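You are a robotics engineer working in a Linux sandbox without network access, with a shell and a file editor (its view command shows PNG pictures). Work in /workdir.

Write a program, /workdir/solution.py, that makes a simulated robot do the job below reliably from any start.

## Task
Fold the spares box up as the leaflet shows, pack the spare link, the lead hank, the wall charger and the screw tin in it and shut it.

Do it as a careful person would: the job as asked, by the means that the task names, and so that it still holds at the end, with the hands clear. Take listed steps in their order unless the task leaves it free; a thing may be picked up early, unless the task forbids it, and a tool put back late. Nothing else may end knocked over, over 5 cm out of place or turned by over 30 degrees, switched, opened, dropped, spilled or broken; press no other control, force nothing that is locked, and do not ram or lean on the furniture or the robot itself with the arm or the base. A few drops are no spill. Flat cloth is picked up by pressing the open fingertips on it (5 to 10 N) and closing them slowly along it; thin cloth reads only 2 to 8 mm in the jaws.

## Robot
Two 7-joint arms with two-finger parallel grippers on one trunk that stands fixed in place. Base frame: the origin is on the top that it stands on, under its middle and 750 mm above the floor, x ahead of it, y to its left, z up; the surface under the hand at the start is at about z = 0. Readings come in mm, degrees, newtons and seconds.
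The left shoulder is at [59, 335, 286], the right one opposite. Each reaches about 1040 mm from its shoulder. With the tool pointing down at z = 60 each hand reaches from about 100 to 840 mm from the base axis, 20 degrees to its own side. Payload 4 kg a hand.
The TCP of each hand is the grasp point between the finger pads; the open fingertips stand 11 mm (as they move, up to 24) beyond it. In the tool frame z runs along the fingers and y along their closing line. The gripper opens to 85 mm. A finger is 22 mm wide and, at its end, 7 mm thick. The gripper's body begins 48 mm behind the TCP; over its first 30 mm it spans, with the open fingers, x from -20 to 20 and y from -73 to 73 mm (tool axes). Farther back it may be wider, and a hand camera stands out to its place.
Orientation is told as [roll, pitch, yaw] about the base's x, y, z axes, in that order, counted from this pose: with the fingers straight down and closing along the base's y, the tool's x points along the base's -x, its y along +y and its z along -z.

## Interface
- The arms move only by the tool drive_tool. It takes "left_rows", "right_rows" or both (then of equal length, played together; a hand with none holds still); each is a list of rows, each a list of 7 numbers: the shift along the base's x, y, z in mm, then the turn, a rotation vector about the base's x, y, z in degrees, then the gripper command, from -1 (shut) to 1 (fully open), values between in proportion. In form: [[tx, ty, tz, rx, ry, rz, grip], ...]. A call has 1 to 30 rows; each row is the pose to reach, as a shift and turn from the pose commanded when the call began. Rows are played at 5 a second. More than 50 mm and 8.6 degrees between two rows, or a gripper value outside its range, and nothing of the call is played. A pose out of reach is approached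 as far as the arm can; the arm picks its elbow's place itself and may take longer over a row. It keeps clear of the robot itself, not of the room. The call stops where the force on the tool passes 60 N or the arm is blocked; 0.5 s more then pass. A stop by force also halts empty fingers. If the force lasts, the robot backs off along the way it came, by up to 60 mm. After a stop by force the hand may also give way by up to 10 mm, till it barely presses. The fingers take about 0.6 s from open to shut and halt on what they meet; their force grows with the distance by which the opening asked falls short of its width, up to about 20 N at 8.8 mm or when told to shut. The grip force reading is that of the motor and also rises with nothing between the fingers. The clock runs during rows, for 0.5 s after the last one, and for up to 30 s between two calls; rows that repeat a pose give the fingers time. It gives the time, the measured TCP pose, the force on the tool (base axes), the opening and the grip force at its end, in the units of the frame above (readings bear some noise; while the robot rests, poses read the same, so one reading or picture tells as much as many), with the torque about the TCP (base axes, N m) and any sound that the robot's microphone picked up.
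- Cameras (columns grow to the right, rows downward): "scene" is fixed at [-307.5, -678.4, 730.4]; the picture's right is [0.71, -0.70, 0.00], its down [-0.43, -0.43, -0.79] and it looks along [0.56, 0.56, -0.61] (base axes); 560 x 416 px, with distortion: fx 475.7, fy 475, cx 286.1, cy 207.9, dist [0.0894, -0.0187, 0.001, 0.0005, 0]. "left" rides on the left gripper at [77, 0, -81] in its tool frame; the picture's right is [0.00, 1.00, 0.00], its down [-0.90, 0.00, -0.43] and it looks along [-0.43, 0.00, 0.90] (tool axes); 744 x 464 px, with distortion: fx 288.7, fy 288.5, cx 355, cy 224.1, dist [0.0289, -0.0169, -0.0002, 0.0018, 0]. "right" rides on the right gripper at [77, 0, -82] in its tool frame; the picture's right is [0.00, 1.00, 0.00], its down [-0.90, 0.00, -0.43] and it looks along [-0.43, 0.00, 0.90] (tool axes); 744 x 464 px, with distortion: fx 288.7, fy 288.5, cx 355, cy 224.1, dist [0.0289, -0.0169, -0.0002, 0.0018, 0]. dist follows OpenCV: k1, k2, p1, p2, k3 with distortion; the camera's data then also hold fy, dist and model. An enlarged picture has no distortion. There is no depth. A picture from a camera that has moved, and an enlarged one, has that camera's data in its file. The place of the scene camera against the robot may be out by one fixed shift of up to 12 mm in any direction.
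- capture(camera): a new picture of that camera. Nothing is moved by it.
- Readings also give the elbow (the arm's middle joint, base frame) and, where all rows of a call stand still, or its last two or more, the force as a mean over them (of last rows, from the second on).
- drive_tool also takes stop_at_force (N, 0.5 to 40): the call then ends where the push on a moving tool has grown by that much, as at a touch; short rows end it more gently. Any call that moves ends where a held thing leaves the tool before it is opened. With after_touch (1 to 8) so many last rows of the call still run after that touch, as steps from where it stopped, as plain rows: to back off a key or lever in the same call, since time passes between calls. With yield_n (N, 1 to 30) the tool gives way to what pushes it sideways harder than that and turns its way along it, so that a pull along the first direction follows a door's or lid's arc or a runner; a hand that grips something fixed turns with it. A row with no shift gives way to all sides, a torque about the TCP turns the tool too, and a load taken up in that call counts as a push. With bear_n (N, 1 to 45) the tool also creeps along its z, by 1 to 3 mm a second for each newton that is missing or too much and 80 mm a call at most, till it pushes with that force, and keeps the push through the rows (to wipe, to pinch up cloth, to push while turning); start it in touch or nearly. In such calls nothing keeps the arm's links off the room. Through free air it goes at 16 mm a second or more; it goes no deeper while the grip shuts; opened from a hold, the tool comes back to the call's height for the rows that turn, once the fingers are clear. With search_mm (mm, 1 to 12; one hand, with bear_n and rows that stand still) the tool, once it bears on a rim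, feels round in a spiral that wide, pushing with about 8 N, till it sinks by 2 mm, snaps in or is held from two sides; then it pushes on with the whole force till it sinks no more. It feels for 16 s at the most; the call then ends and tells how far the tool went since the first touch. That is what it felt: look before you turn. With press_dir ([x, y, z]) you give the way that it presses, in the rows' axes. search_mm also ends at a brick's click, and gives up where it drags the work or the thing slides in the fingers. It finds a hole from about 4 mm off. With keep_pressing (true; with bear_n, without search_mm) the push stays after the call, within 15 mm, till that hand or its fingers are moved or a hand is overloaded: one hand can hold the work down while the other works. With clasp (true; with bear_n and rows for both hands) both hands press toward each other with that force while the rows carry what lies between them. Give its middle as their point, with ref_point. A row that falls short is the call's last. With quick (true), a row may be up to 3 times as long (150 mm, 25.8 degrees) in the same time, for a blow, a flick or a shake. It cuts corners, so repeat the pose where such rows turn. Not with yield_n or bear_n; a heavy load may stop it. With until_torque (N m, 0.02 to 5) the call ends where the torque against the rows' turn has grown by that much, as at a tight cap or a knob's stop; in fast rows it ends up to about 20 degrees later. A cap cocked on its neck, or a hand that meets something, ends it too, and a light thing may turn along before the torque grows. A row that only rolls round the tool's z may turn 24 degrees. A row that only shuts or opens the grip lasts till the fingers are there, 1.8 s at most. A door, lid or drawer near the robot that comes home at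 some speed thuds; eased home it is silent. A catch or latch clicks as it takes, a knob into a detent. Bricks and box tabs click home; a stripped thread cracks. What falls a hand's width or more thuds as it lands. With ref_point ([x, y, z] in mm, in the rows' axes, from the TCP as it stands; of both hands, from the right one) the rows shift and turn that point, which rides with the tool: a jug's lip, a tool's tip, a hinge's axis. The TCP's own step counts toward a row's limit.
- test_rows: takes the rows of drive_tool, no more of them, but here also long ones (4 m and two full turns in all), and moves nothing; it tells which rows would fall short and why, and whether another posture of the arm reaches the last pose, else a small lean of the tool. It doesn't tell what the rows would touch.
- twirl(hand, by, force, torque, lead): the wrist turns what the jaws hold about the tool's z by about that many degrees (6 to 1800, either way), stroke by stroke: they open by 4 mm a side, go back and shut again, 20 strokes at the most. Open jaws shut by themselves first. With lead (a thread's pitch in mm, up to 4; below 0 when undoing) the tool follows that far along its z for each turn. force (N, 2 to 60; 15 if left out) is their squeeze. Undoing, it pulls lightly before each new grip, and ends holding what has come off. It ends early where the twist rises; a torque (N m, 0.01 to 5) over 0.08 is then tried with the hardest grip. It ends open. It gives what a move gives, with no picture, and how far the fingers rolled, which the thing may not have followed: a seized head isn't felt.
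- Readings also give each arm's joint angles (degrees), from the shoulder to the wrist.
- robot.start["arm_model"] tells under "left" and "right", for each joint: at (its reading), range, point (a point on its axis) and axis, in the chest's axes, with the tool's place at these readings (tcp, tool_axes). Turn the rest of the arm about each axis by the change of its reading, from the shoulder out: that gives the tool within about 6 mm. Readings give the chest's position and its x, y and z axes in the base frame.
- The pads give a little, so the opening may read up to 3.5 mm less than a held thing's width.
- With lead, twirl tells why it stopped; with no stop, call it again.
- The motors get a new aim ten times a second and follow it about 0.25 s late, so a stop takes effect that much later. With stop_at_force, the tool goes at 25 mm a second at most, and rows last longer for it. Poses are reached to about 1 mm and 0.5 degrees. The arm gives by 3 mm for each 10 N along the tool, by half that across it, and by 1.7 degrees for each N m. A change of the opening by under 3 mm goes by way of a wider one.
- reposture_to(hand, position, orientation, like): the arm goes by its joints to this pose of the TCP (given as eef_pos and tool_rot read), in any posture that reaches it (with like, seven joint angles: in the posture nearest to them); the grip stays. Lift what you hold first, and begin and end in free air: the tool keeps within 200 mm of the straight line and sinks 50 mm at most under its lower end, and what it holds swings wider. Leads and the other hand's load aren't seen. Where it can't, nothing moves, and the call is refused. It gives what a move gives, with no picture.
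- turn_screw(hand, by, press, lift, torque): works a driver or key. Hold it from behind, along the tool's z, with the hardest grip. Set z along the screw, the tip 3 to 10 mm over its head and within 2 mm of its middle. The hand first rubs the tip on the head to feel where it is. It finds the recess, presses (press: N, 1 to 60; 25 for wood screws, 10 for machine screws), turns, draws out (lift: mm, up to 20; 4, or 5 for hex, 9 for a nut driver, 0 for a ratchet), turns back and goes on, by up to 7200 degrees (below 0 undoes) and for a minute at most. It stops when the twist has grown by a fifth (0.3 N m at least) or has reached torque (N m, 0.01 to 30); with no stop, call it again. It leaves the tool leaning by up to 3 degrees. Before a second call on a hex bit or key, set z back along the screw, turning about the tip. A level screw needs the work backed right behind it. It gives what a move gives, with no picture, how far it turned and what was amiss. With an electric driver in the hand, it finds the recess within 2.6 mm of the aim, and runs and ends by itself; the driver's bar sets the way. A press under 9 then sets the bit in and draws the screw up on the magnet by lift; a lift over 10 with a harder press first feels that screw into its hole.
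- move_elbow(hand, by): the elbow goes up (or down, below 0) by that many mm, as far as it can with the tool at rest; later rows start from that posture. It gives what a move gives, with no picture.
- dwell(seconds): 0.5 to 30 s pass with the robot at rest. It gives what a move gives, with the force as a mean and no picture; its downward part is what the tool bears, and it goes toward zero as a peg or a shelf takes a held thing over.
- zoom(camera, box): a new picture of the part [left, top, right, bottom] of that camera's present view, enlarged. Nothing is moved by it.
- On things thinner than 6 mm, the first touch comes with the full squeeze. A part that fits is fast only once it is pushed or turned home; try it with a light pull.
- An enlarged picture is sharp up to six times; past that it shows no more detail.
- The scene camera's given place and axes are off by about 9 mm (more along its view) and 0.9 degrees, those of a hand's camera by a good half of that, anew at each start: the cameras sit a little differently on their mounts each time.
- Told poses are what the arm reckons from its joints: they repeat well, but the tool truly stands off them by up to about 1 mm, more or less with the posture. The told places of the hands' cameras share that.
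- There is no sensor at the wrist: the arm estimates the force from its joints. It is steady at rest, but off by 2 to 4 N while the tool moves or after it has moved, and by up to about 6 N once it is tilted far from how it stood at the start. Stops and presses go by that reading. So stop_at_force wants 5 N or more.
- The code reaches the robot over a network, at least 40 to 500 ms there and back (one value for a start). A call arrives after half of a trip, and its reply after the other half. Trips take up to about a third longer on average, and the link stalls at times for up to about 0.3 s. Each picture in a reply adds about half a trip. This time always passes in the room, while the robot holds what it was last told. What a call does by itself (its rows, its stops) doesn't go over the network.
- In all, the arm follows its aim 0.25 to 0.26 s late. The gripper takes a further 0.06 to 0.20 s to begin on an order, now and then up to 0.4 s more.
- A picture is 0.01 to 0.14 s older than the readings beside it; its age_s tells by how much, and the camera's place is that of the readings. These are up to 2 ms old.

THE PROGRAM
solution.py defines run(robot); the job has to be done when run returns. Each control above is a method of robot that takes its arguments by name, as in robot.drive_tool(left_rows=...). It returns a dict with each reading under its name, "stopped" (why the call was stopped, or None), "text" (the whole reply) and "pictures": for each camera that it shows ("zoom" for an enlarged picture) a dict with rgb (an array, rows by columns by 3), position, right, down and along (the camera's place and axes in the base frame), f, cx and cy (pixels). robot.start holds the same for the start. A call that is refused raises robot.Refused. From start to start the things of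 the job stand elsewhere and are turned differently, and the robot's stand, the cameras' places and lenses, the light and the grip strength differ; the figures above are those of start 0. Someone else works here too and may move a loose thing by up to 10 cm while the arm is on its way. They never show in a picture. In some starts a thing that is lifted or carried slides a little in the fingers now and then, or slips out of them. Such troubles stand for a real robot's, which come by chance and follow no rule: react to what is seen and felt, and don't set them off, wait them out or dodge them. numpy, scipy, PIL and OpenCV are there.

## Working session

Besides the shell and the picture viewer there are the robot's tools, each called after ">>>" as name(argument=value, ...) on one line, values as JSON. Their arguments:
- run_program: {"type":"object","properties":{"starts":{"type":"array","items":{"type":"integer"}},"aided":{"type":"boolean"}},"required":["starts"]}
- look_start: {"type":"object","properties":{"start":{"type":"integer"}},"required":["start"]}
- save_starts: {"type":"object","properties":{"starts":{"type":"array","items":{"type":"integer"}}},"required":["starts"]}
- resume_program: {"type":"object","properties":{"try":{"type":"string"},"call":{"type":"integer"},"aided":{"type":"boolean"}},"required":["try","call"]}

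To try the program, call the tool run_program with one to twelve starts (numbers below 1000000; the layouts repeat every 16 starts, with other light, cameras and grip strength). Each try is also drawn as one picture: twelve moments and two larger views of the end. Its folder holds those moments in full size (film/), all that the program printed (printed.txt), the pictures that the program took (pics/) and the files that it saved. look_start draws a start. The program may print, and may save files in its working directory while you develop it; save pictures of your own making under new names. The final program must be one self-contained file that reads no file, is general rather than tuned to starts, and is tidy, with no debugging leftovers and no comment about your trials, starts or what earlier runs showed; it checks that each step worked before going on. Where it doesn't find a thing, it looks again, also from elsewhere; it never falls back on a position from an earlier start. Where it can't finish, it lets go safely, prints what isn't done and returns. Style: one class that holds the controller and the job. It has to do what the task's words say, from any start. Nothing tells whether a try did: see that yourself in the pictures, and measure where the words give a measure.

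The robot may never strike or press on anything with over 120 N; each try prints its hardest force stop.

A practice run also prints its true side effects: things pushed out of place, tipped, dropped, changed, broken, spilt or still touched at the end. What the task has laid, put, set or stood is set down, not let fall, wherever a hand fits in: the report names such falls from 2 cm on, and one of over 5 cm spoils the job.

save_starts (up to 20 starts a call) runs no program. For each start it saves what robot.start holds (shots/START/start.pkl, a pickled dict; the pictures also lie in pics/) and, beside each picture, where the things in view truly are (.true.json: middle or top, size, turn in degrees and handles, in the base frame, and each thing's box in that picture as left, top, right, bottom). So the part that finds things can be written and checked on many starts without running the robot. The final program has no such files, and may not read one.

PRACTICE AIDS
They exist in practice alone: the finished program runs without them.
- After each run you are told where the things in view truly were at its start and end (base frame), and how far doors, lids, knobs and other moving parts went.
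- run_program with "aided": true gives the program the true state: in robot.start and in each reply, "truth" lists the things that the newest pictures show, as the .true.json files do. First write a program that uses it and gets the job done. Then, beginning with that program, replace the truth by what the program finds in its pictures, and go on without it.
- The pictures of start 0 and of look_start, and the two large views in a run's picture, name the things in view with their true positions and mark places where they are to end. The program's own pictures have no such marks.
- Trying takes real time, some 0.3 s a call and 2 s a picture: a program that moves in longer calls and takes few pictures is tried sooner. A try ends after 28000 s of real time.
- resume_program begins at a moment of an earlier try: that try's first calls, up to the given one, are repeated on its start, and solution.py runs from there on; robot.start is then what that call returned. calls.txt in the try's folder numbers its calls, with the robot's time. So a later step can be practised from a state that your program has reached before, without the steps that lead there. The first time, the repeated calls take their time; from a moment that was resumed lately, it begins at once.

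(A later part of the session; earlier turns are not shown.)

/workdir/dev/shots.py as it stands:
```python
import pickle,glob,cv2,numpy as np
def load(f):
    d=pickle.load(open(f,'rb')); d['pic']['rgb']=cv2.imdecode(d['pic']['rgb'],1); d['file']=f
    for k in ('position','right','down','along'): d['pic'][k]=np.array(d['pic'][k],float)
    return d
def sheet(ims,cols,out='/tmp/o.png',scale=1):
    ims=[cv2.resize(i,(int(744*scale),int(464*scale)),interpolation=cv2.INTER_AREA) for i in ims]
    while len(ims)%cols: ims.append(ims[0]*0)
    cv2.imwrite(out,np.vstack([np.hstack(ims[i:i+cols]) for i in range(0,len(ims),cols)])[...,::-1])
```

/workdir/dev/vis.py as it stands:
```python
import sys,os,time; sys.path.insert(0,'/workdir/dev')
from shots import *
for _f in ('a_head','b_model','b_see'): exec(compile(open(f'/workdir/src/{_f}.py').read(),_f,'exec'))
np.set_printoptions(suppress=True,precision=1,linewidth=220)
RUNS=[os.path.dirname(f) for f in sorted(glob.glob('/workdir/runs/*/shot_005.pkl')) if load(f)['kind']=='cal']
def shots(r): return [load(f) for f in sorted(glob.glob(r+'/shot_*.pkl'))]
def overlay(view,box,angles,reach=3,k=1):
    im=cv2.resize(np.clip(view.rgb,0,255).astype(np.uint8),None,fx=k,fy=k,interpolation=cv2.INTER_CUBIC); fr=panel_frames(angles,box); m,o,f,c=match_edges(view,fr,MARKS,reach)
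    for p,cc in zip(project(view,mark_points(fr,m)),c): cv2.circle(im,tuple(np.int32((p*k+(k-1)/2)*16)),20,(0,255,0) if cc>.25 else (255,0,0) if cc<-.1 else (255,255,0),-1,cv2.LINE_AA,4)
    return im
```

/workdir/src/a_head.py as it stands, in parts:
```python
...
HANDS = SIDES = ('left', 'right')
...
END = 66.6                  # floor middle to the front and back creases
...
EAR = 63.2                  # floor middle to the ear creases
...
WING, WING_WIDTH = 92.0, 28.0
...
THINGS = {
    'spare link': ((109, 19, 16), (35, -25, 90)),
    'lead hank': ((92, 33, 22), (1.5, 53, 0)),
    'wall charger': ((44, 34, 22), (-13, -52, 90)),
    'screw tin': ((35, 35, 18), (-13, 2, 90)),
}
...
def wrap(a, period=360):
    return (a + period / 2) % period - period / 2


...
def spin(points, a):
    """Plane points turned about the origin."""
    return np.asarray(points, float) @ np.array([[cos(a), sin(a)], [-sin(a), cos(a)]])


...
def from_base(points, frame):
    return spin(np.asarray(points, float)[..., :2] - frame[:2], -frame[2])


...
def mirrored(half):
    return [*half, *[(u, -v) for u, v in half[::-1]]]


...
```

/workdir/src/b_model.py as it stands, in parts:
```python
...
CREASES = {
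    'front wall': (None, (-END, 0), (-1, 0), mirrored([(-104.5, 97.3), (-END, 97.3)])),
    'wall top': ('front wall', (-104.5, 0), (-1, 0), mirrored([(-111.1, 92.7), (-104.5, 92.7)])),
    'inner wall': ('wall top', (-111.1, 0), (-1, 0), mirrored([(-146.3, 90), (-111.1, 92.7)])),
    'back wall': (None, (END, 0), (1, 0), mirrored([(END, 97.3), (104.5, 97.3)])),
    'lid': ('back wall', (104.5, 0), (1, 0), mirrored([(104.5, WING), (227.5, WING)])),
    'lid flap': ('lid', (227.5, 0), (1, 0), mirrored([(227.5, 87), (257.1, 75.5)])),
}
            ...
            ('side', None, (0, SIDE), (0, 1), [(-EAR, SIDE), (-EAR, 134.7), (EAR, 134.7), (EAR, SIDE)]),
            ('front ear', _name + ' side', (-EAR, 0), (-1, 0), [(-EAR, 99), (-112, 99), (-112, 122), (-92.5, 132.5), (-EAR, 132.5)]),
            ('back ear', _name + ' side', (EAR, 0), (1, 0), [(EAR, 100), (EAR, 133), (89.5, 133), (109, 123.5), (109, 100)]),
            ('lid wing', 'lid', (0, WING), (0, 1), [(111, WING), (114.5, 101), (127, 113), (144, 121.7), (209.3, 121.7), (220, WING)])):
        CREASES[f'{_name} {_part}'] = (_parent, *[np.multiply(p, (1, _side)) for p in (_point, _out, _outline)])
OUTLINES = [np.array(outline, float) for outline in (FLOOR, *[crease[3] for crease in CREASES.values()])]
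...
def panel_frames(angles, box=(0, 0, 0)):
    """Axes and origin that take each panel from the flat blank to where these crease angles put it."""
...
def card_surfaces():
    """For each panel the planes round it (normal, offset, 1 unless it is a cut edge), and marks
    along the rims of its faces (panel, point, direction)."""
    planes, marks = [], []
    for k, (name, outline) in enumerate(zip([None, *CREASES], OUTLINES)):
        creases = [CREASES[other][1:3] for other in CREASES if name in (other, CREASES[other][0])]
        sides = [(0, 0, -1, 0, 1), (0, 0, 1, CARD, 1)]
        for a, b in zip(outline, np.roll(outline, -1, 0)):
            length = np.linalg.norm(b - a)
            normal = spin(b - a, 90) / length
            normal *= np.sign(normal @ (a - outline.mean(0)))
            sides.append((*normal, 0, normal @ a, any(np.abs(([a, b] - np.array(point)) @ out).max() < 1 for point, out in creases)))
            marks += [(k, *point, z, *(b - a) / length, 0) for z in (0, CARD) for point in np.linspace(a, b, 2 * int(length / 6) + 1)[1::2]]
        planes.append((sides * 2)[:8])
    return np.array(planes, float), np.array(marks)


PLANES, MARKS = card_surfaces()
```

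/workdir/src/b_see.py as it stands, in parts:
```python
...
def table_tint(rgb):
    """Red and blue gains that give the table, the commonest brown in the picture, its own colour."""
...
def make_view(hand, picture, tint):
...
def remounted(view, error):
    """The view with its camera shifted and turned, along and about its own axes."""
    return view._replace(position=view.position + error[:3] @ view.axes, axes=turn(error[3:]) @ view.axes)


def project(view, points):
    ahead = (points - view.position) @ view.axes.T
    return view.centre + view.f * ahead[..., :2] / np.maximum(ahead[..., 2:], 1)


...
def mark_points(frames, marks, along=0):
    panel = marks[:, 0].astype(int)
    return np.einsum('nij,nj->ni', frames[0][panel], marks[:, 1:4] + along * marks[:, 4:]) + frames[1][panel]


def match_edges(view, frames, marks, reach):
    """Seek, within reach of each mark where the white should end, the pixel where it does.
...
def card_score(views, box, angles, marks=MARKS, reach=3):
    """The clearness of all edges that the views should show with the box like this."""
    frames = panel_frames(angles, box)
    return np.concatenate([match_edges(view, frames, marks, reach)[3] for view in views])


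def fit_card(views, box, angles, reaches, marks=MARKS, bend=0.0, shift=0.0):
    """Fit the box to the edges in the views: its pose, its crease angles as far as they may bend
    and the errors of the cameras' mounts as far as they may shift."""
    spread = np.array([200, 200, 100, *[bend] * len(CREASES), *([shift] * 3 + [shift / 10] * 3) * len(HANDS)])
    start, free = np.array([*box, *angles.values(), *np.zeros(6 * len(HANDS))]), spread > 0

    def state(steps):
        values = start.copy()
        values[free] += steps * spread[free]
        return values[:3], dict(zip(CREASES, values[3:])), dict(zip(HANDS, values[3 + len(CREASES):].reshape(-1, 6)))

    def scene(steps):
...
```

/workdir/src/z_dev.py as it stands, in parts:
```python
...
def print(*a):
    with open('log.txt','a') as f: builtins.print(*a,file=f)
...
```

```bash
cd /workdir; cat >> dev/vis.py <<'E'
import inspect
_src=open('/workdir/src/b_see.py').read(); _i=_src.index('def fit_card'); _j=_src.index('\n\n\ndef ',_i)
exec(_src[_i:_j].replace('def fit_card','def fit_fixed').replace('200, 200, 100','0, 0, 0'))
def first_views(r,n=6):
    S=[load(r+'/shot_%03d.pkl'%k) for k in range(n)]
    tint={d['hand']:table_tint(d['pic']['rgb']) for d in S[:2]}
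    return S,[make_view(d['hand'],d['pic'],tint[d['hand']]) for d in S],tint
UNIQ=list({r.split('_')[-1]:r for r in sorted(RUNS,key=lambda r:len(glob.glob(r+'/shot_*')))}.values())
flat=dict.fromkeys(CREASES,0.)
E
python3 - <<'E'
s=open('/workdir/src/b_model.py').read()
s=s.replace("[(-EAR, 99), (-112, 99), (-112, 122), (-92.5, 132.5), (-EAR, 132.5)]","[(-EAR, 99), (-110.8, 99), (-110.8, 122.5), (-91, 132.8), (-EAR, 132.8)]")
s=s.replace("[(EAR, 100), (EAR, 133), (89.5, 133), (109, 123.5), (109, 100)]","[(EAR, 99), (110.8, 99), (110.8, 122.5), (91, 132.8), (EAR, 132.8)]")
s=s.replace("[(-111.1, 92.7), (-104.5, 92.7)]","[(-111.1, 93.8), (-104.5, 93.8)]").replace("[(-146.3, 90), (-111.1, 92.7)]","[(-145.5, 91.2), (-111.1, 93.8)]")
s=s.replace("[(111, WING), (114.5, 101), (127, 113), (144, 121.7), (209.3, 121.7), (220, WING)]","[(111, WING), (114.5, 101), (127, 113), (145, 122), (210.7, 122), (221.5, WING)]").replace("(257.1, 75.5)","(258, 75.5)")
open('/workdir/src/b_model.py','w').write(s)
E
cat > /tmp/t3.py <<'E'
exec(open('/workdir/dev/vis.py').read())
res={}; np.set_printoptions(precision=2)
for r in UNIQ:
    S,V,_=first_views(r); B=S[0]['box']
    b,a,e=fit_card(V[2:],B,flat,(16,12,8,8,5,5,3,3),shift=5)
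    _,a,e2=fit_fixed(V[2:],B,flat,(16,12,8,8,5,5,3,3),shift=5)
    print(r[14:],'fit',wrap(b-B),e['left'],e['right'],np.array([card_score([remounted(w,e[w.hand])],b,flat).mean()*100 for w in V]).round(),
       'per view',*[wrap(fit_card([remounted(w,e2[w.hand])],B,flat,(8,5,3,3))[0]-B).round(1) for w in V[2:]])
    for k,v in list(enumerate(V))[2:]:
        w=remounted(v,e2[v.hand]); bb=B; fr=panel_frames(flat,bb)
        m,o,f,c=match_edges(w,fr,MARKS,4); P=mark_points(fr,m); p=project(w,P); d=((f-p)*o).sum(1)
        for mm,pp,oo,dd,cc,PP in zip(m,p,o,d,c,P):
            if cc>.3:
                n=spin(mm[4:6],90); n*=np.sign(n@(mm[1:3]-OUTLINES[int(mm[0])].mean(0))); g=(project(w,PP+[*spin(n,bb[2]),0])-pp)@oo
                name=([None,*CREASES][int(mm[0])] or 'floor').replace('left ','').replace('right ','')
                res.setdefault((name,float(round(n[0],2)),float(round(n[1]*np.sign(mm[2]),2)+0)),{}).setdefault(S[k]['kind'],[]).append(dd/g)
for k in sorted(res): print(k,{q:'%.2f (%d)'%(np.median(v),len(v)) for q,v in res[k].items()})
E
python3 /tmp/t3.py
```

```text
074_start30 fit [3.02 1.11 0.06] [1.34 3.33 0.58 0.07 0.32 0.28] [ 0.19 -0.65 -2.58 -0.14  0.01 -0.13] [81. 87. 64. 70. 73. 70.] per view [ 0.3 -0.  -0. ] [ 5.5  3.2 -0.1] [ 5.5 -0.1  0. ] [0.  0.2 0.1]
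067_start4 fit [-1.42  1.36 -0.33] [-3.25 -1.25  7.75 -0.07  0.53 -0.76] [ 2.83 -0.44 -0.59 -0.22 -0.16 -0.18] [87. 73. 78. 91. 61. 68.] per view [0.2 0.6 0.3] [ 0.2  0.5 -0.2] [-0.7  0.1 -0.2] [-2.   0.2 -0.4]
066_start0 fit [-1.59 -0.43 -0.02] [ 4.84  0.66 -2.18 -0.07 -0.33 -0.37] [ 4.52  3.52 -7.13 -0.24 -0.87 -0.07] [86. 78. 82. 80. 72. 80.] per view [-0.4  0.1  0.1] [-0.7  0.3  0.1] [-0.7 -0.7  0.1] [-0.7 -0.1 -0.1]
067_start3 fit [ 2.34 -0.39 -0.08] [ 3.65  1.69  0.39 -0.42 -0.05 -0.2 ] [-1.31 -0.58 -9.16 -0.01  0.3  -0.23] [91. 95. 71. 64. 78. 73.] per view [ 0.8 -0.1 -0.1] [ 3.3  1.6 -0.1] [ 3.5 -0.5  0.1] [ 0.1 -0.7  0.1]
066_start1 fit [-1.13  1.59  0.43] [ 3.38 -4.17 12.47  0.14 -0.21  0.3 ] [-2.98  2.26  3.16  0.28 -0.31 -0.  ] [70. 47. 54. 82. 34. 81.] per view [-0.4  0.   0.1] [-4.6  3.9  0.1] [-0.1 -0.3  0.1] [-0.1 -0.1  0. ]
074_start17 fit [-3.61  0.77  0.37] [ 3.77 -2.56 -4.91 -0.29 -0.11 -0.13] [ 1.95 -0.65  2.23 -0.19 -0.44  0.38] [71. 65. 66. 83. 59. 61.] per view [0.  0.1 0. ] [-8.3  1.3  0.1] [-0.1 -0.5  0.1] [-0.5 -0.  -0.1]
067_start10 fit [2.06 0.71 0.13] [-0.59  2.28  2.57  0.1  -0.01  0.22] [ 3.02  4.79  3.29  0.04 -0.65  0.2 ] [92. 92. 82. 66. 79. 61.] per view [ 0.9  0.1 -0.1] [ 1.5  2.5 -0.1] [ 0.1 -0.1  0. ] [ 4.  -0.2 -0.1]
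066_start14 fit [ 3.12  0.2  -0.19] [ 1.8   3.66  3.75  0.25 -0.9  -0.6 ] [ 0.24  1.4  10.7  -0.14  0.39 -0.3 ] [79. 86. 62. 43. 70. 77.] per view [ 0.6 -0.1 -0. ] [7.2 5.  0.1] [1.3 0.1 0.2] [ 2.6 -0.1  0.2]
066_start6 fit [-1.83 -0.52 -0.03] [ 4.06  3.95 -8.83 -0.22  0.6  -0.01] [-0.53  1.39  2.14 -0.28 -0.23  0.05] [72. 82. 55. 82. 71. 83.] per view [-1.7  0.6  0. ] [-0.2  0.1  0.1] [-3.1 -0.9 -0.1] [-0.5 -0.1 -0.1]
074_start18 fit [ 1.38  0.94 -0.13] [ 3.26 -0.01  1.38  0.02 -0.36  0.01] [-0.24 -3.44 -0.94 -0.21  0.1  -0.02] [96. 96. 77. 71. 86. 72.] per view [ 1.6  0.  -0.2] [ 0.4  0.3 -0.4] [0.5 0.3 0.1] [0.2 0.4 0.3]
074_start31 fit [ 0.08  1.21 -0.09] [-4.99 -5.06  5.19 -0.32 -0.02 -0.26] [ 0.41 -0.45  2.45 -0.22  0.51  0.18] [84. 71. 64. 81. 64. 44.] per view [ 1.4  0.1 -0. ] [ 0.2  0.3 -0.2] [-0.9  0.1 -0.1] [-0.3  0.  -0.1]
074_start28 fit [-2.08  0.07 -0.07] [-2.8   1.8  -5.22 -0.38  0.14  0.  ] [6.34 2.43 0.42 0.05 0.32 0.32] [86. 73. 83. 83. 56. 49.] per view [-0.3  0.1  0. ] [-2.   0.1  0.2] [-0.1 -0.1 -0. ] [-2.7 -2.3 -0.6]
074_start24 fit [-0.76  1.04  0.07] [-0.57  0.62  6.21 -0.02  0.19  0.45] [ 4.69  3.88 -5.06 -0.62  0.41 -0.18] [83. 79. 68. 87. 67. 44.] per view [0.1 0.8 0.3] [ 0.5  0.3 -0.1] [-2.2 -0.4  0. ] [-0.2 -1.5 -0.1]
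074_start21 fit [-0.61 -0.29 -0.01] [ 6.94 -0.19  1.77  0.19 -0.16 -0.07] [ 3.07  1.84 12.06 -0.49 -0.55 -0.5 ] [85. 79. 69. 90. 61. 72.] per view [-0.1 -0.1  0. ] [-0.3 -0.2  0.1] [-0.4 -0.1 -0.1] [-0.2 -0.3 -0. ]
074_start29 fit [-1.37 -0.99  0.01] [ 1.89 -0.84 -3.22 -0.43  0.55 -0.54] [-1.81  1.07 -7.12 -0.11  0.03  0.14] [88. 80. 81. 85. 63. 76.] per view [-0.2 -0.1  0. ] [-0.4 -0.2  0.1] [-0.  -0.1  0. ] [-3.3 -2.3  0.1]
('back ear', -0.0, -1.0) {'flat': '0.11 (322)', 'cal': '0.21 (52)'}
('back ear', 0.0, 1.0) {'flat': '-0.01 (255)', 'cal': '0.08 (276)'}
('back ear', 0.46, 0.89) {'flat': '-0.47 (200)', 'cal': '-0.30 (206)'}
('back ear', 1.0, 0.0) {'flat': '-0.98 (168)', 'cal': '-0.30 (203)'}
('back wall', 0.0, 1.0) {'flat': '-0.29 (247)'}
('back wall', 1.0, 0.0) {'cal': '1.86 (28)', 'flat': '1.81 (40)'}
('floor', -0.0, 1.0) {'flat': '0.40 (9)'}
('front ear', -1.0, 0.0) {'flat': '1.07 (157)', 'cal': '0.71 (173)'}
('front ear', -0.46, 0.89) {'flat': '0.36 (224)', 'cal': '0.56 (191)'}
('front ear', -0.0, -1.0) {'flat': '0.01 (117)', 'cal': '0.20 (53)'}
('front ear', 0.0, 1.0) {'flat': '0.03 (264)', 'cal': '0.29 (303)'}
('front wall', -1.0, 0.0) {'flat': '0.96 (37)', 'cal': '0.96 (35)'}
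('front wall', 0.0, 1.0) {'flat': '0.71 (53)'}
('inner wall', -1.0, 0.0) {'flat': '1.27 (381)', 'cal': '1.63 (689)'}
('inner wall', -0.08, 1.0) {'flat': '0.23 (253)', 'cal': '0.39 (336)'}
('lid', -0.0, 1.0) {'flat': '0.79 (83)', 'cal': '1.23 (80)'}
('lid', 1.0, 0.0) {'cal': '1.19 (23)', 'flat': '1.17 (34)'}
('lid flap', 0.35, 0.94) {'flat': '0.33 (176)', 'cal': '-0.16 (88)'}
('lid flap', 1.0, 0.0) {'cal': '-0.02 (96)', 'flat': '0.03 (459)'}
('lid wing', -0.93, 0.36) {'flat': '0.93 (68)', 'cal': '0.55 (50)'}
('lid wing', -0.69, 0.72) {'flat': '0.77 (118)', 'cal': '0.76 (139)'}
('lid wing', -0.45, 0.89) {'flat': '0.40 (172)', 'cal': '0.42 (182)'}
('lid wing', 0.0, 1.0) {'flat': '0.10 (529)', 'cal': '0.08 (611)'}
('lid wing', 0.94, 0.34) {'flat': '0.01 (186)', 'cal': '-0.27 (158)'}
('side', -1.0, 0.0) {'flat': '0.78 (2)'}
('side', 0.0, 1.0) {'flat': '0.08 (1382)', 'cal': '0.18 (1529)'}
('wall top', 0.0, 1.0) {'flat': '0.24 (53)', 'cal': '0.17 (59)'}
```

```bash
cd /workdir; cat > /tmp/t4.py <<'E'
exec(open('/workdir/dev/vis.py').read())
np.set_printoptions(precision=2)
acc={}
for r in UNIQ:
    d=load(r+'/shot_005.pkl'); B=d['box']
    for k,t in d['truth'].items():
        if k in CREASES or k=='spares box':
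            acc.setdefault(k,[]).append([*from_base(t['centre'],B),t['centre'][2],*from_base(t.get('pivot',t['centre']),B),*t.get('size',[0,0,0])])
print(d['truth']['lid flap']); print(d['truth'].keys())
for k,v in acc.items(): print(k,np.median(v,0),np.std(v,0)[:5])
for k in THINGS: print(d['truth'][k])
print(d['truth']['box leaflet'])
E
python3 /tmp/t4.py
```

```text
{'name': 'spares box lid flap', 'centre': [418.0, 39.0, 2.0], 'handles': [[425.0, 42.0, 2.0]], 'moves': 'turns', 'axis': [0.34, -0.94, 0.0], 'pivot': [404.0, 34.0, 2.0], 'now': 0.0, 'shut_open': [90.0, 0.0]}
dict_keys(['spares box', 'spare link', 'inside', 'lead hank', 'wall charger', 'screw tin', 'box leaflet', 'lid flap', 'lid', 'left lid wing', 'back wall', 'left back ear', 'right lid wing', 'right back ear', 'left side', 'right side', 'right front ear', 'front wall', 'wall top', 'inner wall', 'left front ear'])
spares box [  0.04   0.03   2.     0.04   0.03 193.   133.     3.  ] [0.28 0.26 0.   0.28 0.26]
right front ear [ -86.75 -115.42    2.    -63.2  -116.44    0.      0.      0.  ] [0.28 0.39 0.   0.4  0.17]
left front ear [-86.76 115.37   2.   -62.95 116.12   0.     0.     0.  ] [0.36 0.26 0.   0.44 0.37]
inner wall [-130.26   -0.16    2.   -111.1     0.09    0.      0.      0.  ] [0.2  0.24 0.   0.16 0.22]
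right side [   0.08 -115.49    2.      0.14  -96.3     0.      0.      0.  ] [0.33 0.32 0.   0.19 0.23]
wall top [-108.18    0.01    2.   -104.35    0.08    0.      0.      0.  ] [0.22 0.38 0.   0.27 0.34]
front wall [-85.94   0.22   2.   -66.79  -0.14   0.     0.     0.  ] [0.28 0.42 0.   0.3  0.26]
left side [  0.05 115.67   2.    -0.01  96.37   0.     0.     0.  ] [0.31 0.24 0.   0.18 0.29]
right back ear [  84.99 -115.36    2.     63.43 -116.09    0.      0.      0.  ] [0.45 0.32 0.   0.34 0.24]
right lid wing [ 168.99 -106.05    2.    166.13  -92.23    0.      0.      0.  ] [0.27 0.34 0.   0.24 0.36]
back wall [85.81  0.11  2.   66.59  0.    0.    0.    0.  ] [0.27 0.29 0.   0.22 0.21]
lid [166.38  -0.21   2.   104.63  -0.03   0.     0.     0.  ] [0.32 0.36 0.   0.26 0.21]
left back ear [ 84.81 115.19   2.    63.26 115.99   0.     0.     0.  ] [0.38 0.3  0.   0.37 0.23]
lid flap [242.46  -0.24   2.   227.65  -0.16   0.     0.     0.  ] [0.28 0.45 0.   0.28 0.4 ]
left lid wing [169.07 105.77   2.   166.32  91.82   0.     0.     0.  ] [0.27 0.34 0.   0.33 0.25]
{'name': 'spare link', 'centre': [65.0, 154.0, 8.0], 'size': [109.0, 19.0, 16.0], 'yaw': 12.0, 'tilt': 0, 'foot_top_z': [0.0, 17.0]}
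{'name': 'lead hank', 'centre': [247.0, 180.0, 11.0], 'size': [92.0, 33.0, 22.0], 'yaw': 1.0, 'tilt': 0, 'foot_top_z': [0.0, 22.0]}
{'name': 'wall charger', 'centre': [-1.0, -185.0, 11.0], 'size': [44.0, 34.0, 22.0], 'yaw': -109.0, 'tilt': 0, 'foot_top_z': [0.0, 22.0]}
{'name': 'screw tin', 'centre': [169.0, -275.0, 9.0], 'size': [35.0, 35.0, 18.0], 'yaw': -112.0, 'tilt': 0, 'foot_top_z': [0.0, 18.0]}
{'name': 'box leaflet', 'centre': [318.0, -416.0, 133.0], 'size': [420.0, 193.0, 265.0], 'yaw': -92.0, 'tilt': 0, 'foot_top_z': [0.0, 265.0]}
```

```bash
cd /workdir; python3 - <<'E'
s=open('/workdir/src/b_model.py').read()
s=s.replace("(-110.8, 99), (-110.8, 122.5), (-91, 132.8)","(-112.6, 99), (-112.6, 122.5), (-93, 132.8)")
s=s.replace("(110.8, 99), (110.8, 122.5), (91, 132.8)","(109, 99), (109, 122.5), (89.3, 132.8)")
s=s.replace("(-145.5, 91.2)","(-147, 91.3)")
s=s.replace("[(111, WING), (114.5, 101), (127, 113), (145, 122), (210.7, 122), (221.5, WING)]","[(109.7, WING), (113, 101), (125.5, 113.3), (143.5, 122), (209.7, 122), (220.3, WING)]").replace("(258, 75.5)","(257, 75.8)")
open('/workdir/src/b_model.py','w').write(s)
E
python3 /tmp/t3.py | cut -c1-220
cat > /tmp/t5.py <<'E'
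exec(open('/workdir/dev/vis.py').read())
r='/workdir/runs/074_start24'; S=shots(r); _,_,tint=first_views(r)
ims=[]
for d in S:
    if d['kind']=='check':
        v=make_view(d['hand'],d['pic'],tint[d['hand']]); b,a,e=fit_fixed([v],d['box'],d['angles'],(24,16,8,5,3),shift=5); ims.append(overlay(remounted(v,e[v.hand]),b,a,5))
sheet(ims[:20],4,scale=.62)
E
python3 /tmp/t5.py
```

```text
074_start30 fit [1.41 1.31 0.07] [1.21 3.25 0.57 0.08 0.31 0.3 ] [ 0.28 -0.77 -2.64 -0.11  0.02 -0.13] [83. 89. 66. 71. 74. 70.] per view [ 0.4 -0.  -0. ] [ 1.6  3.6 -0.1] [1.1 0.2 0.2] [0.3 0.4 0.4]
067_start4 fit [ 0.13  1.01 -0.32] [-3.19 -1.77  7.53  0.    0.53 -0.75] [ 2.87 -1.26 -0.9  -0.12 -0.15 -0.19] [87. 73. 79. 92. 62. 69.] per view [ 0.2  0.4 -0.1] [ 0.4  1.4 -0.4] [-0.1 -0.1 -0. ] [-0.8 -0.2 -0.1]
066_start0 fit [-0.02 -0.18 -0.07] [ 5.44 -0.11 -2.14  0.04 -0.28 -0.37] [ 4.42  2.88 -7.6  -0.17 -0.87 -0.11] [86. 78. 82. 83. 72. 80.] per view [ 0.1  0.1 -0. ] [ 0.4  0.5 -0.1] [-0.1 -0.5  0. ] [-0.2 -0.4  0.1]
067_start3 fit [ 0.78 -0.2  -0.08] [ 3.91  1.7   0.54 -0.42 -0.03 -0.18] [-1.19 -0.69 -9.28  0.03  0.32 -0.25] [92. 96. 72. 65. 78. 72.] per view [ 0.6  0.  -0.1] [0.6 1.7 0.1] [ 0.5 -0.2  0. ] [ 0.2 -0.6  0.1]
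066_start1 fit [0.45 1.57 0.4 ] [ 3.49 -5.   12.38  0.27 -0.19  0.3 ] [-2.9   2.21  3.15  0.3  -0.29 -0.02] [69. 47. 53. 83. 35. 81.] per view [ 0.  0. -0.] [-2.1  3.7 -0. ] [ 0.1 -0.3  0.1] [ 0.8 -0.3  0.2]
074_start17 fit [-2.    0.7   0.34] [ 3.85 -2.93 -5.09 -0.21 -0.09 -0.16] [ 1.28 -0.9   2.34 -0.14 -0.49  0.35] [70. 64. 65. 83. 60. 64.] per view [ 0.  0. -0.] [-4.8  1.2  0.1] [-0.  -0.3  0. ] [ 0.  -0.5  0.1]
067_start10 fit [0.47 0.58 0.12] [-0.58  2.33  2.55  0.11 -0.01  0.23] [ 2.7   4.77  3.47  0.05 -0.68  0.17] [93. 92. 83. 66. 79. 62.] per view [-0.   0.1  0. ] [-0.1  1.8  0.2] [ 0.3 -0.1 -0. ] [ 0.3 -0.4 -0. ]
066_start14 fit [ 1.35  0.39 -0.15] [ 1.62  3.51  3.62  0.27 -0.93 -0.56] [ 0.24  1.24 10.7  -0.11  0.38 -0.26] [81. 88. 65. 44. 72. 77.] per view [-0.1  0.1  0. ] [4.6 5.2 0.2] [0.5 0.1 0.1] [0.8 0.1 0.1]
066_start6 fit [-0.18 -0.11 -0.03] [ 4.    4.08 -8.66 -0.24  0.6  -0.01] [-0.74  1.04  1.87 -0.22 -0.25  0.05] [73. 81. 57. 84. 70. 84.] per view [ 0.   0.7 -0.1] [ 0.6  0.6 -0. ] [-0.2 -0.2 -0. ] [-0.3 -0.3  0. ]
074_start18 fit [-0.13  0.91 -0.12] [ 3.11 -0.06  1.33  0.03 -0.38  0.01] [-0.18 -3.57 -0.92 -0.19  0.11 -0.02] [97. 97. 78. 72. 87. 72.] per view [ 0.1  0.  -0. ] [ 0.1  0.1 -0.1] [-0.2  0.1 -0.1] [-0.2  1.7  0.1]
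074_start31 fit [ 1.29  1.06 -0.14] [-4.94 -5.47  4.84 -0.28 -0.01 -0.29] [ 0.02 -1.45  2.52 -0.14  0.48  0.1 ] [84. 72. 64. 82. 65. 47.] per view [ 0.6  0.9 -0.2] [ 0.4  1.2 -0.4] [ 0.1 -0.  -0. ] [ 0.3 -0.7 -0.1]
074_start28 fit [-0.6   0.01 -0.03] [-2.71  1.91 -5.3  -0.37  0.14  0.02] [6.42 2.11 0.16 0.12 0.33 0.34] [86. 74. 84. 84. 56. 50.] per view [-0.1  0.1  0. ] [-0.3  0.1  0.1] [-0.1 -0.1 -0. ] [-0.4 -0.5 -0.1]
074_start24 fit [0.8  1.19 0.02] [0.03 0.24 6.05 0.03 0.25 0.45] [ 4.35  3.96 -4.85 -0.61  0.38 -0.25] [83. 81. 68. 89. 68. 46.] per view [ 0.3  1.9 -0.3] [ 1.3  0.9 -0.2] [ 0.1 -0.1  0.1] [ 0.4 -1.3 -0. ]
074_start21 fit [ 0.91 -0.19 -0.02] [ 6.96 -0.59  1.57  0.25 -0.17 -0.05] [ 3.07  1.19 11.84 -0.4  -0.55 -0.5 ] [86. 79. 69. 91. 60. 71.] per view [ 0.2 -0.  -0. ] [ 0.9  0.1 -0.1] [ 0.1 -0.1  0.1] [ 1.3 -0.3  0.1]
074_start29 fit [ 0.17 -0.41  0.02] [ 2.18 -1.02 -3.19 -0.41  0.57 -0.53] [-1.87  0.7  -7.3  -0.04  0.02  0.15] [88. 80. 82. 87. 63. 76.] per view [ 0.2  0.1 -0. ] [ 0.4  0.2 -0.1] [-0.1 -0.2  0.1] [-0.1 -1.   0.1]
('back ear', -0.0, -1.0) {'flat': '0.12 (342)', 'cal': '0.31 (42)'}
('back ear', 0.0, 1.0) {'flat': '-0.03 (254)', 'cal': '0.24 (277)'}
('back ear', 0.46, 0.89) {'flat': '-0.09 (207)', 'cal': '0.27 (209)'}
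('back ear', 1.0, 0.0) {'flat': '0.11 (180)', 'cal': '0.47 (199)'}
('back wall', 0.0, 1.0) {'flat': '-0.28 (252)'}
('back wall', 1.0, 0.0) {'flat': '1.33 (54)', 'cal': '1.31 (35)'}
('floor', -0.0, 1.0) {'flat': '0.30 (2)'}
('front ear', -1.0, 0.0) {'flat': '0.06 (164)', 'cal': '-0.10 (199)'}
('front ear', -0.47, 0.89) {'flat': '-0.03 (226)', 'cal': '-0.07 (196)'}
('front ear', -0.0, -1.0) {'flat': '-0.03 (127)', 'cal': '0.02 (66)'}
('front ear', 0.0, 1.0) {'flat': '0.06 (264)', 'cal': '0.38 (296)'}
('front wall', -1.0, 0.0) {'flat': '1.71 (30)', 'cal': '1.98 (30)'}
('front wall', -0.0, 1.0) {'flat': '0.77 (51)'}
('inner wall', -1.0, 0.0) {'flat': '0.90 (457)', 'cal': '0.71 (763)'}
('inner wall', -0.07, 1.0) {'flat': '0.19 (250)', 'cal': '0.29 (328)'}
('lid', 0.0, 1.0) {'flat': '0.75 (96)', 'cal': '1.09 (85)'}
('lid', 1.0, 0.0) {'flat': '0.33 (37)', 'cal': '0.48 (22)'}
('lid flap', 0.35, 0.93) {'flat': '0.06 (174)', 'cal': '-0.15 (88)'}
('lid flap', 1.0, 0.0) {'cal': '0.37 (103)', 'flat': '0.12 (459)'}
('lid wing', -0.94, 0.34) {'flat': '0.44 (72)', 'cal': '0.28 (55)'}
('lid wing', -0.7, 0.71) {'flat': '0.25 (122)', 'cal': '0.32 (147)'}
('lid wing', -0.44, 0.9) {'flat': '0.01 (172)', 'cal': '0.16 (190)'}
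('lid wing', 0.0, 1.0) {'flat': '0.13 (587)', 'cal': '0.23 (673)'}
('lid wing', 0.94, 0.33) {'flat': '0.18 (191)', 'cal': '0.37 (162)'}
('side', -1.0, 0.0) {'flat': '1.59 (3)'}
('side', 0.0, 1.0) {'flat': '0.07 (1382)', 'cal': '0.25 (1513)'}
('wall top', 0.0, 1.0) {'flat': '0.32 (55)', 'cal': '0.12 (61)'}
```

View /tmp/o.png

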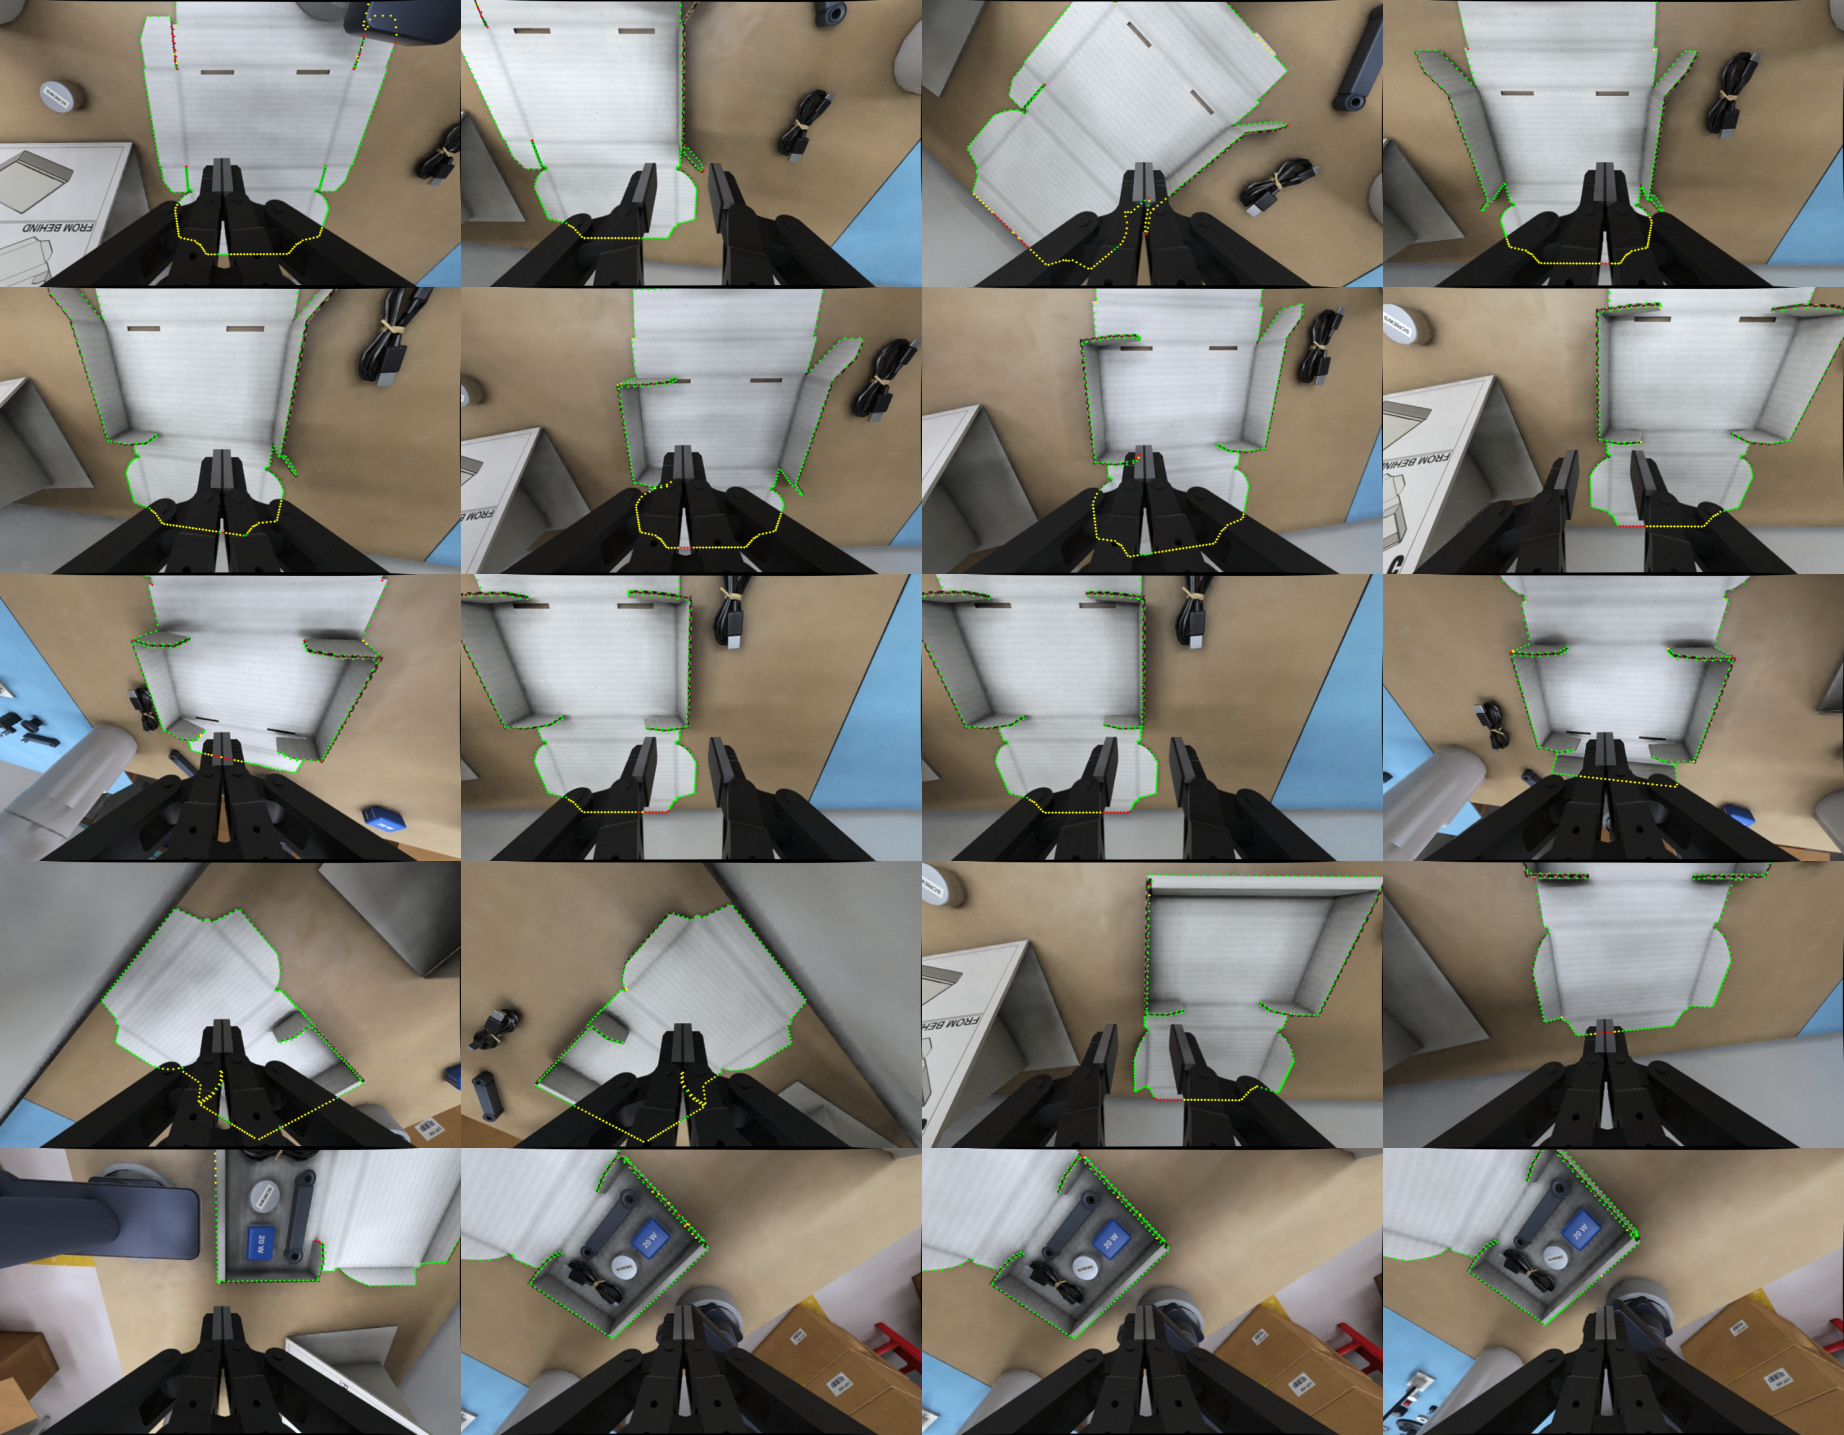

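```bash
cd /workdir; python3 - <<'E'
s=open('/workdir/src/b_model.py').read()
s=s.replace("mirrored([(-104.5, 97.3), (-END, 97.3)])","mirrored([(-105.5, 97.3), (-END, 97.3)])").replace("mirrored([(END, 97.3), (104.5, 97.3)])","mirrored([(END, 97.3), (105.5, 97.3)])")
s=s.replace("mirrored([(104.5, WING), (227.5, WING)])","mirrored([(104.5, 92.7), (227.8, 92.7)])").replace("(-147, 91.3)","(-147.2, 91.3)").replace("max() < 1 for point","max() < 1.5 for point")
open('/workdir/src/b_model.py','w').write(s)
E
cat > /tmp/t5.py <<'E'
exec(open('/workdir/dev/vis.py').read())
np.set_printoptions(precision=2)
allr=[]
for r in UNIQ:
    S=shots(r); _,_,tint=first_views(r)
    for h in HANDS:
        M=[]
        for d in S:
            if d['kind'] in('check','flat','cal') and d['hand']==h and len({'spares box','front wall','left side','right side','back wall'}&d['now'])>=3:
                v=make_view(h,d['pic'],tint[h]); b,a,e=fit_fixed([v],d['box'],d['angles'],(24,16,8,5,3),shift=5); fr=panel_frames(a,b)
                m,o,f,c=match_edges(remounted(v,e[h]),fr,MARKS,3); k=c>.4
                if k.sum()>60: M.append((d,v,m[k],o[k],f[k]))
        def res(e,items,db=np.zeros(3)): return np.concatenate([((project(remounted(v,e),mark_points(panel_frames(d['angles'],d['box']+db),m))-f)*o).sum(1) for d,v,m,o,f in items])
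        C=[x for x in M if x[0]['kind']=='check']
        if len(C)<4: continue
        e=least_squares(res,np.zeros(6),args=(C,),loss='soft_l1').x
        D=np.array([least_squares(lambda db:res(e,[x],db),np.zeros(3),loss='soft_l1').x for x in M])
        print(r[14:],h[0],'mount',e,'n',len(C),'flat',D[0],'cal',D[1],'check rms',np.sqrt((D[2:]**2).mean(0)),'yaws',sorted({int(round(x[0]['aim'][h][3]/45)*45) for x in C}))
E
python3 /tmp/t5.py
```

```text
067_start4 l mount [-5.05 -3.56  5.03  0.11  0.28 -0.48] n 11 flat [ 0.21  0.17 -0.03] cal [ 2.35  1.21 -0.08] check rms [0.25 0.27 0.09] yaws [0, 45]
067_start4 r mount [-0.06 -3.42 -1.46  0.21 -0.31 -0.09] n 9 flat [ 0.37 -0.53 -0.03] cal [-0.21  1.19 -0.19] check rms [0.41 0.48 0.07] yaws [-180, -90, -45, 0]
066_start0 l mount [ 5.18 -0.96 -3.83  0.21 -0.49 -0.21] n 11 flat [1.05 0.77 0.04] cal [ 0.51 -1.04  0.02] check rms [0.38 0.65 0.09] yaws [0, 45, 135]
066_start0 r mount [ 5.7   3.42 -9.63 -0.12 -0.75  0.05] n 8 flat [0.23 0.23 0.1 ] cal [-0.25 -0.46 -0.02] check rms [0.35 0.23 0.11] yaws [-180, -90, -45, 0]
067_start3 l mount [ 5.1   1.62  0.02 -0.48  0.05 -0.15] n 6 flat [0.04 0.19 0.  ] cal [1.6  0.39 0.02] check rms [0.31 0.27 0.14] yaws [0, 45, 180]
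067_start3 r mount [ -1.8   -1.67 -10.82   0.1    0.28  -0.25] n 11 flat [ 0.29 -0.1  -0.09] cal [ 1.91 -0.01 -0.15] check rms [0.15 0.15 0.12] yaws [-270, -180, -45, 0]
066_start1 l mount [ 2.54 -5.58  9.7   0.28 -0.31 -0.02] n 8 flat [-0.95  1.37  0.07] cal [0.81 0.99 0.04] check rms [0.25 0.29 0.06] yaws [0, 45]
066_start1 r mount [ 1.52  2.93  2.93  0.28  0.2  -0.19] n 13 flat [ 0.33 -0.27  0.18] cal [0.96 1.03 0.15] check rms [0.33 0.76 0.15] yaws [-180, -90, -45, 0, 45]
074_start17 l mount [ 2.5  -2.68 -6.7   0.03  0.06 -0.35] n 6 flat [-0.35 -2.18 -0.09] cal [-4.18  2.84  0.07] check rms [0.28 0.57 0.06] yaws [0]
074_start17 r mount [-1.09 -1.01  2.83 -0.05 -0.63 -0.03] n 10 flat [0.01 0.1  0.09] cal [-0.44 -0.7   0.1 ] check rms [0.39 0.37 0.11] yaws [-225, -180, -135, -90, 0, 45]
067_start10 l mount [-1.35  3.02  2.21 -0.27 -0.09  0.02] n 8 flat [-2.82  1.01  0.2 ] cal [ 2.23  1.09 -0.01] check rms [5.32 0.83 0.26] yaws [0, 45, 90, 135, 180]
067_start10 r mount [ 1.27  4.77  3.51 -0.04 -0.76  0.12] n 11 flat [-0.07 -0.1  -0.03] cal [ 1.09  0.2  -0.07] check rms [0.23 0.33 0.06] yaws [-270, -180, -135, -45, 0]
066_start14 l mount [ 7.08  1.36  5.87  0.37 -0.55 -0.23] n 8 flat [1.34 2.97 0.03] cal [2.44 1.82 0.13] check rms [0.54 0.75 0.12] yaws [0, 45, 90, 135, 180]
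066_start14 r mount [-0.47  1.79  9.4  -0.2   0.31 -0.09] n 9 flat [0.27 0.63 0.  ] cal [1.84 0.69 0.13] check rms [0.33 0.64 0.12] yaws [-270, -180, -45, 0]
066_start6 l mount [ 3.31  4.41 -9.2  -0.28  0.53  0.  ] n 15 flat [-0.15  0.29 -0.06] cal [ 0.77  0.95 -0.1 ] check rms [0.3  0.3  0.11] yaws [0, 45]
066_start6 r mount [ 0.59  1.15 -0.83 -0.21 -0.04  0.01] n 10 flat [-0.3   0.2  -0.09] cal [ 0.8   0.06 -0.16] check rms [0.36 0.33 0.15] yaws [-180, -90, -45, 0]
074_start18 l mount [ 1.23  0.89 -0.44 -0.11 -0.5  -0.02] n 6 flat [-0.86 -0.69 -0.09] cal [ 0.89  0.41 -0.09] check rms [0.59 0.6  0.16] yaws [0, 45, 135, 180, 225]
074_start18 r mount [ 0.12 -3.3  -2.71 -0.33  0.18  0.14] n 13 flat [-1.97  1.06 -0.01] cal [0.86 1.67 0.11] check rms [1.24 0.74 0.15] yaws [-270, -225, -180, -90, 0]
074_start31 l mount [-5.91 -5.98  2.26 -0.27 -0.21 -0.22] n 9 flat [0.93 0.6  0.04] cal [ 3.49 -0.13 -0.  ] check rms [0.93 0.48 0.09] yaws [0, 45, 225]
074_start31 r mount [-6.12 -5.05  3.78  0.16 -0.08  0.12] n 11 flat [-0.35 -0.97  0.03] cal [0.7  0.07 0.01] check rms [0.61 0.37 0.12] yaws [-225, -180, -90, 0]
074_start28 l mount [-3.76  1.81 -6.08 -0.26  0.05  0.18] n 9 flat [ 0.79 -0.81  0.05] cal [-0.74  0.24  0.18] check rms [0.19 0.18 0.1 ] yaws [0, 45]
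074_start28 r mount [ 0.71 -0.67 -1.12  0.36 -0.2   0.34] n 11 flat [-1.17 -1.53  0.2 ] cal [ 0.41 -0.61  0.14] check rms [0.86 0.73 0.13] yaws [-225, -180, -135, -90, 0]
074_start24 l mount [-1.14 -0.32  4.9   0.08  0.23  0.31] n 10 flat [-0.02  0.3  -0.17] cal [ 1.02  2.15 -0.16] check rms [0.45 0.29 0.11] yaws [0, 45, 225]
074_start24 r mount [-0.88  3.53 -4.03 -0.63 -0.06 -0.53] n 13 flat [ 0.42 -0.21 -0.07] cal [ 1.12 -0.18 -0.13] check rms [0.51 0.27 0.13] yaws [-225, -180, -90, 0]
074_start21 l mount [ 7.24 -0.61 -0.72  0.34 -0.32 -0.29] n 10 flat [ 0.77  1.02 -0.28] cal [ 0.22 -2.32 -0.21] check rms [0.66 0.62 0.12] yaws [0, 45, 225]
074_start21 r mount [ 4.39  2.99  8.51 -0.7  -0.19 -0.59] n 11 flat [ 0.24 -0.71 -0.22] cal [ 2.5   1.68 -0.15] check rms [0.69 1.   0.2 ] yaws [-225, -180, -90, 0]
074_start29 l mount [ 1.87 -3.04 -4.17 -0.23  0.36 -0.36] n 11 flat [0.36 1.07 0.05] cal [ 2.02 -1.32  0.31] check rms [1.   0.32 0.08] yaws [0, 45, 225]
074_start29 r mount [ -1.18   0.43 -10.27   0.07   0.19   0.3 ] n 12 flat [ 0.24 -0.77  0.17] cal [0.03 0.34 0.22] check rms [0.38 0.36 0.15] yaws [-225, -180, -90, -45, 0]
```

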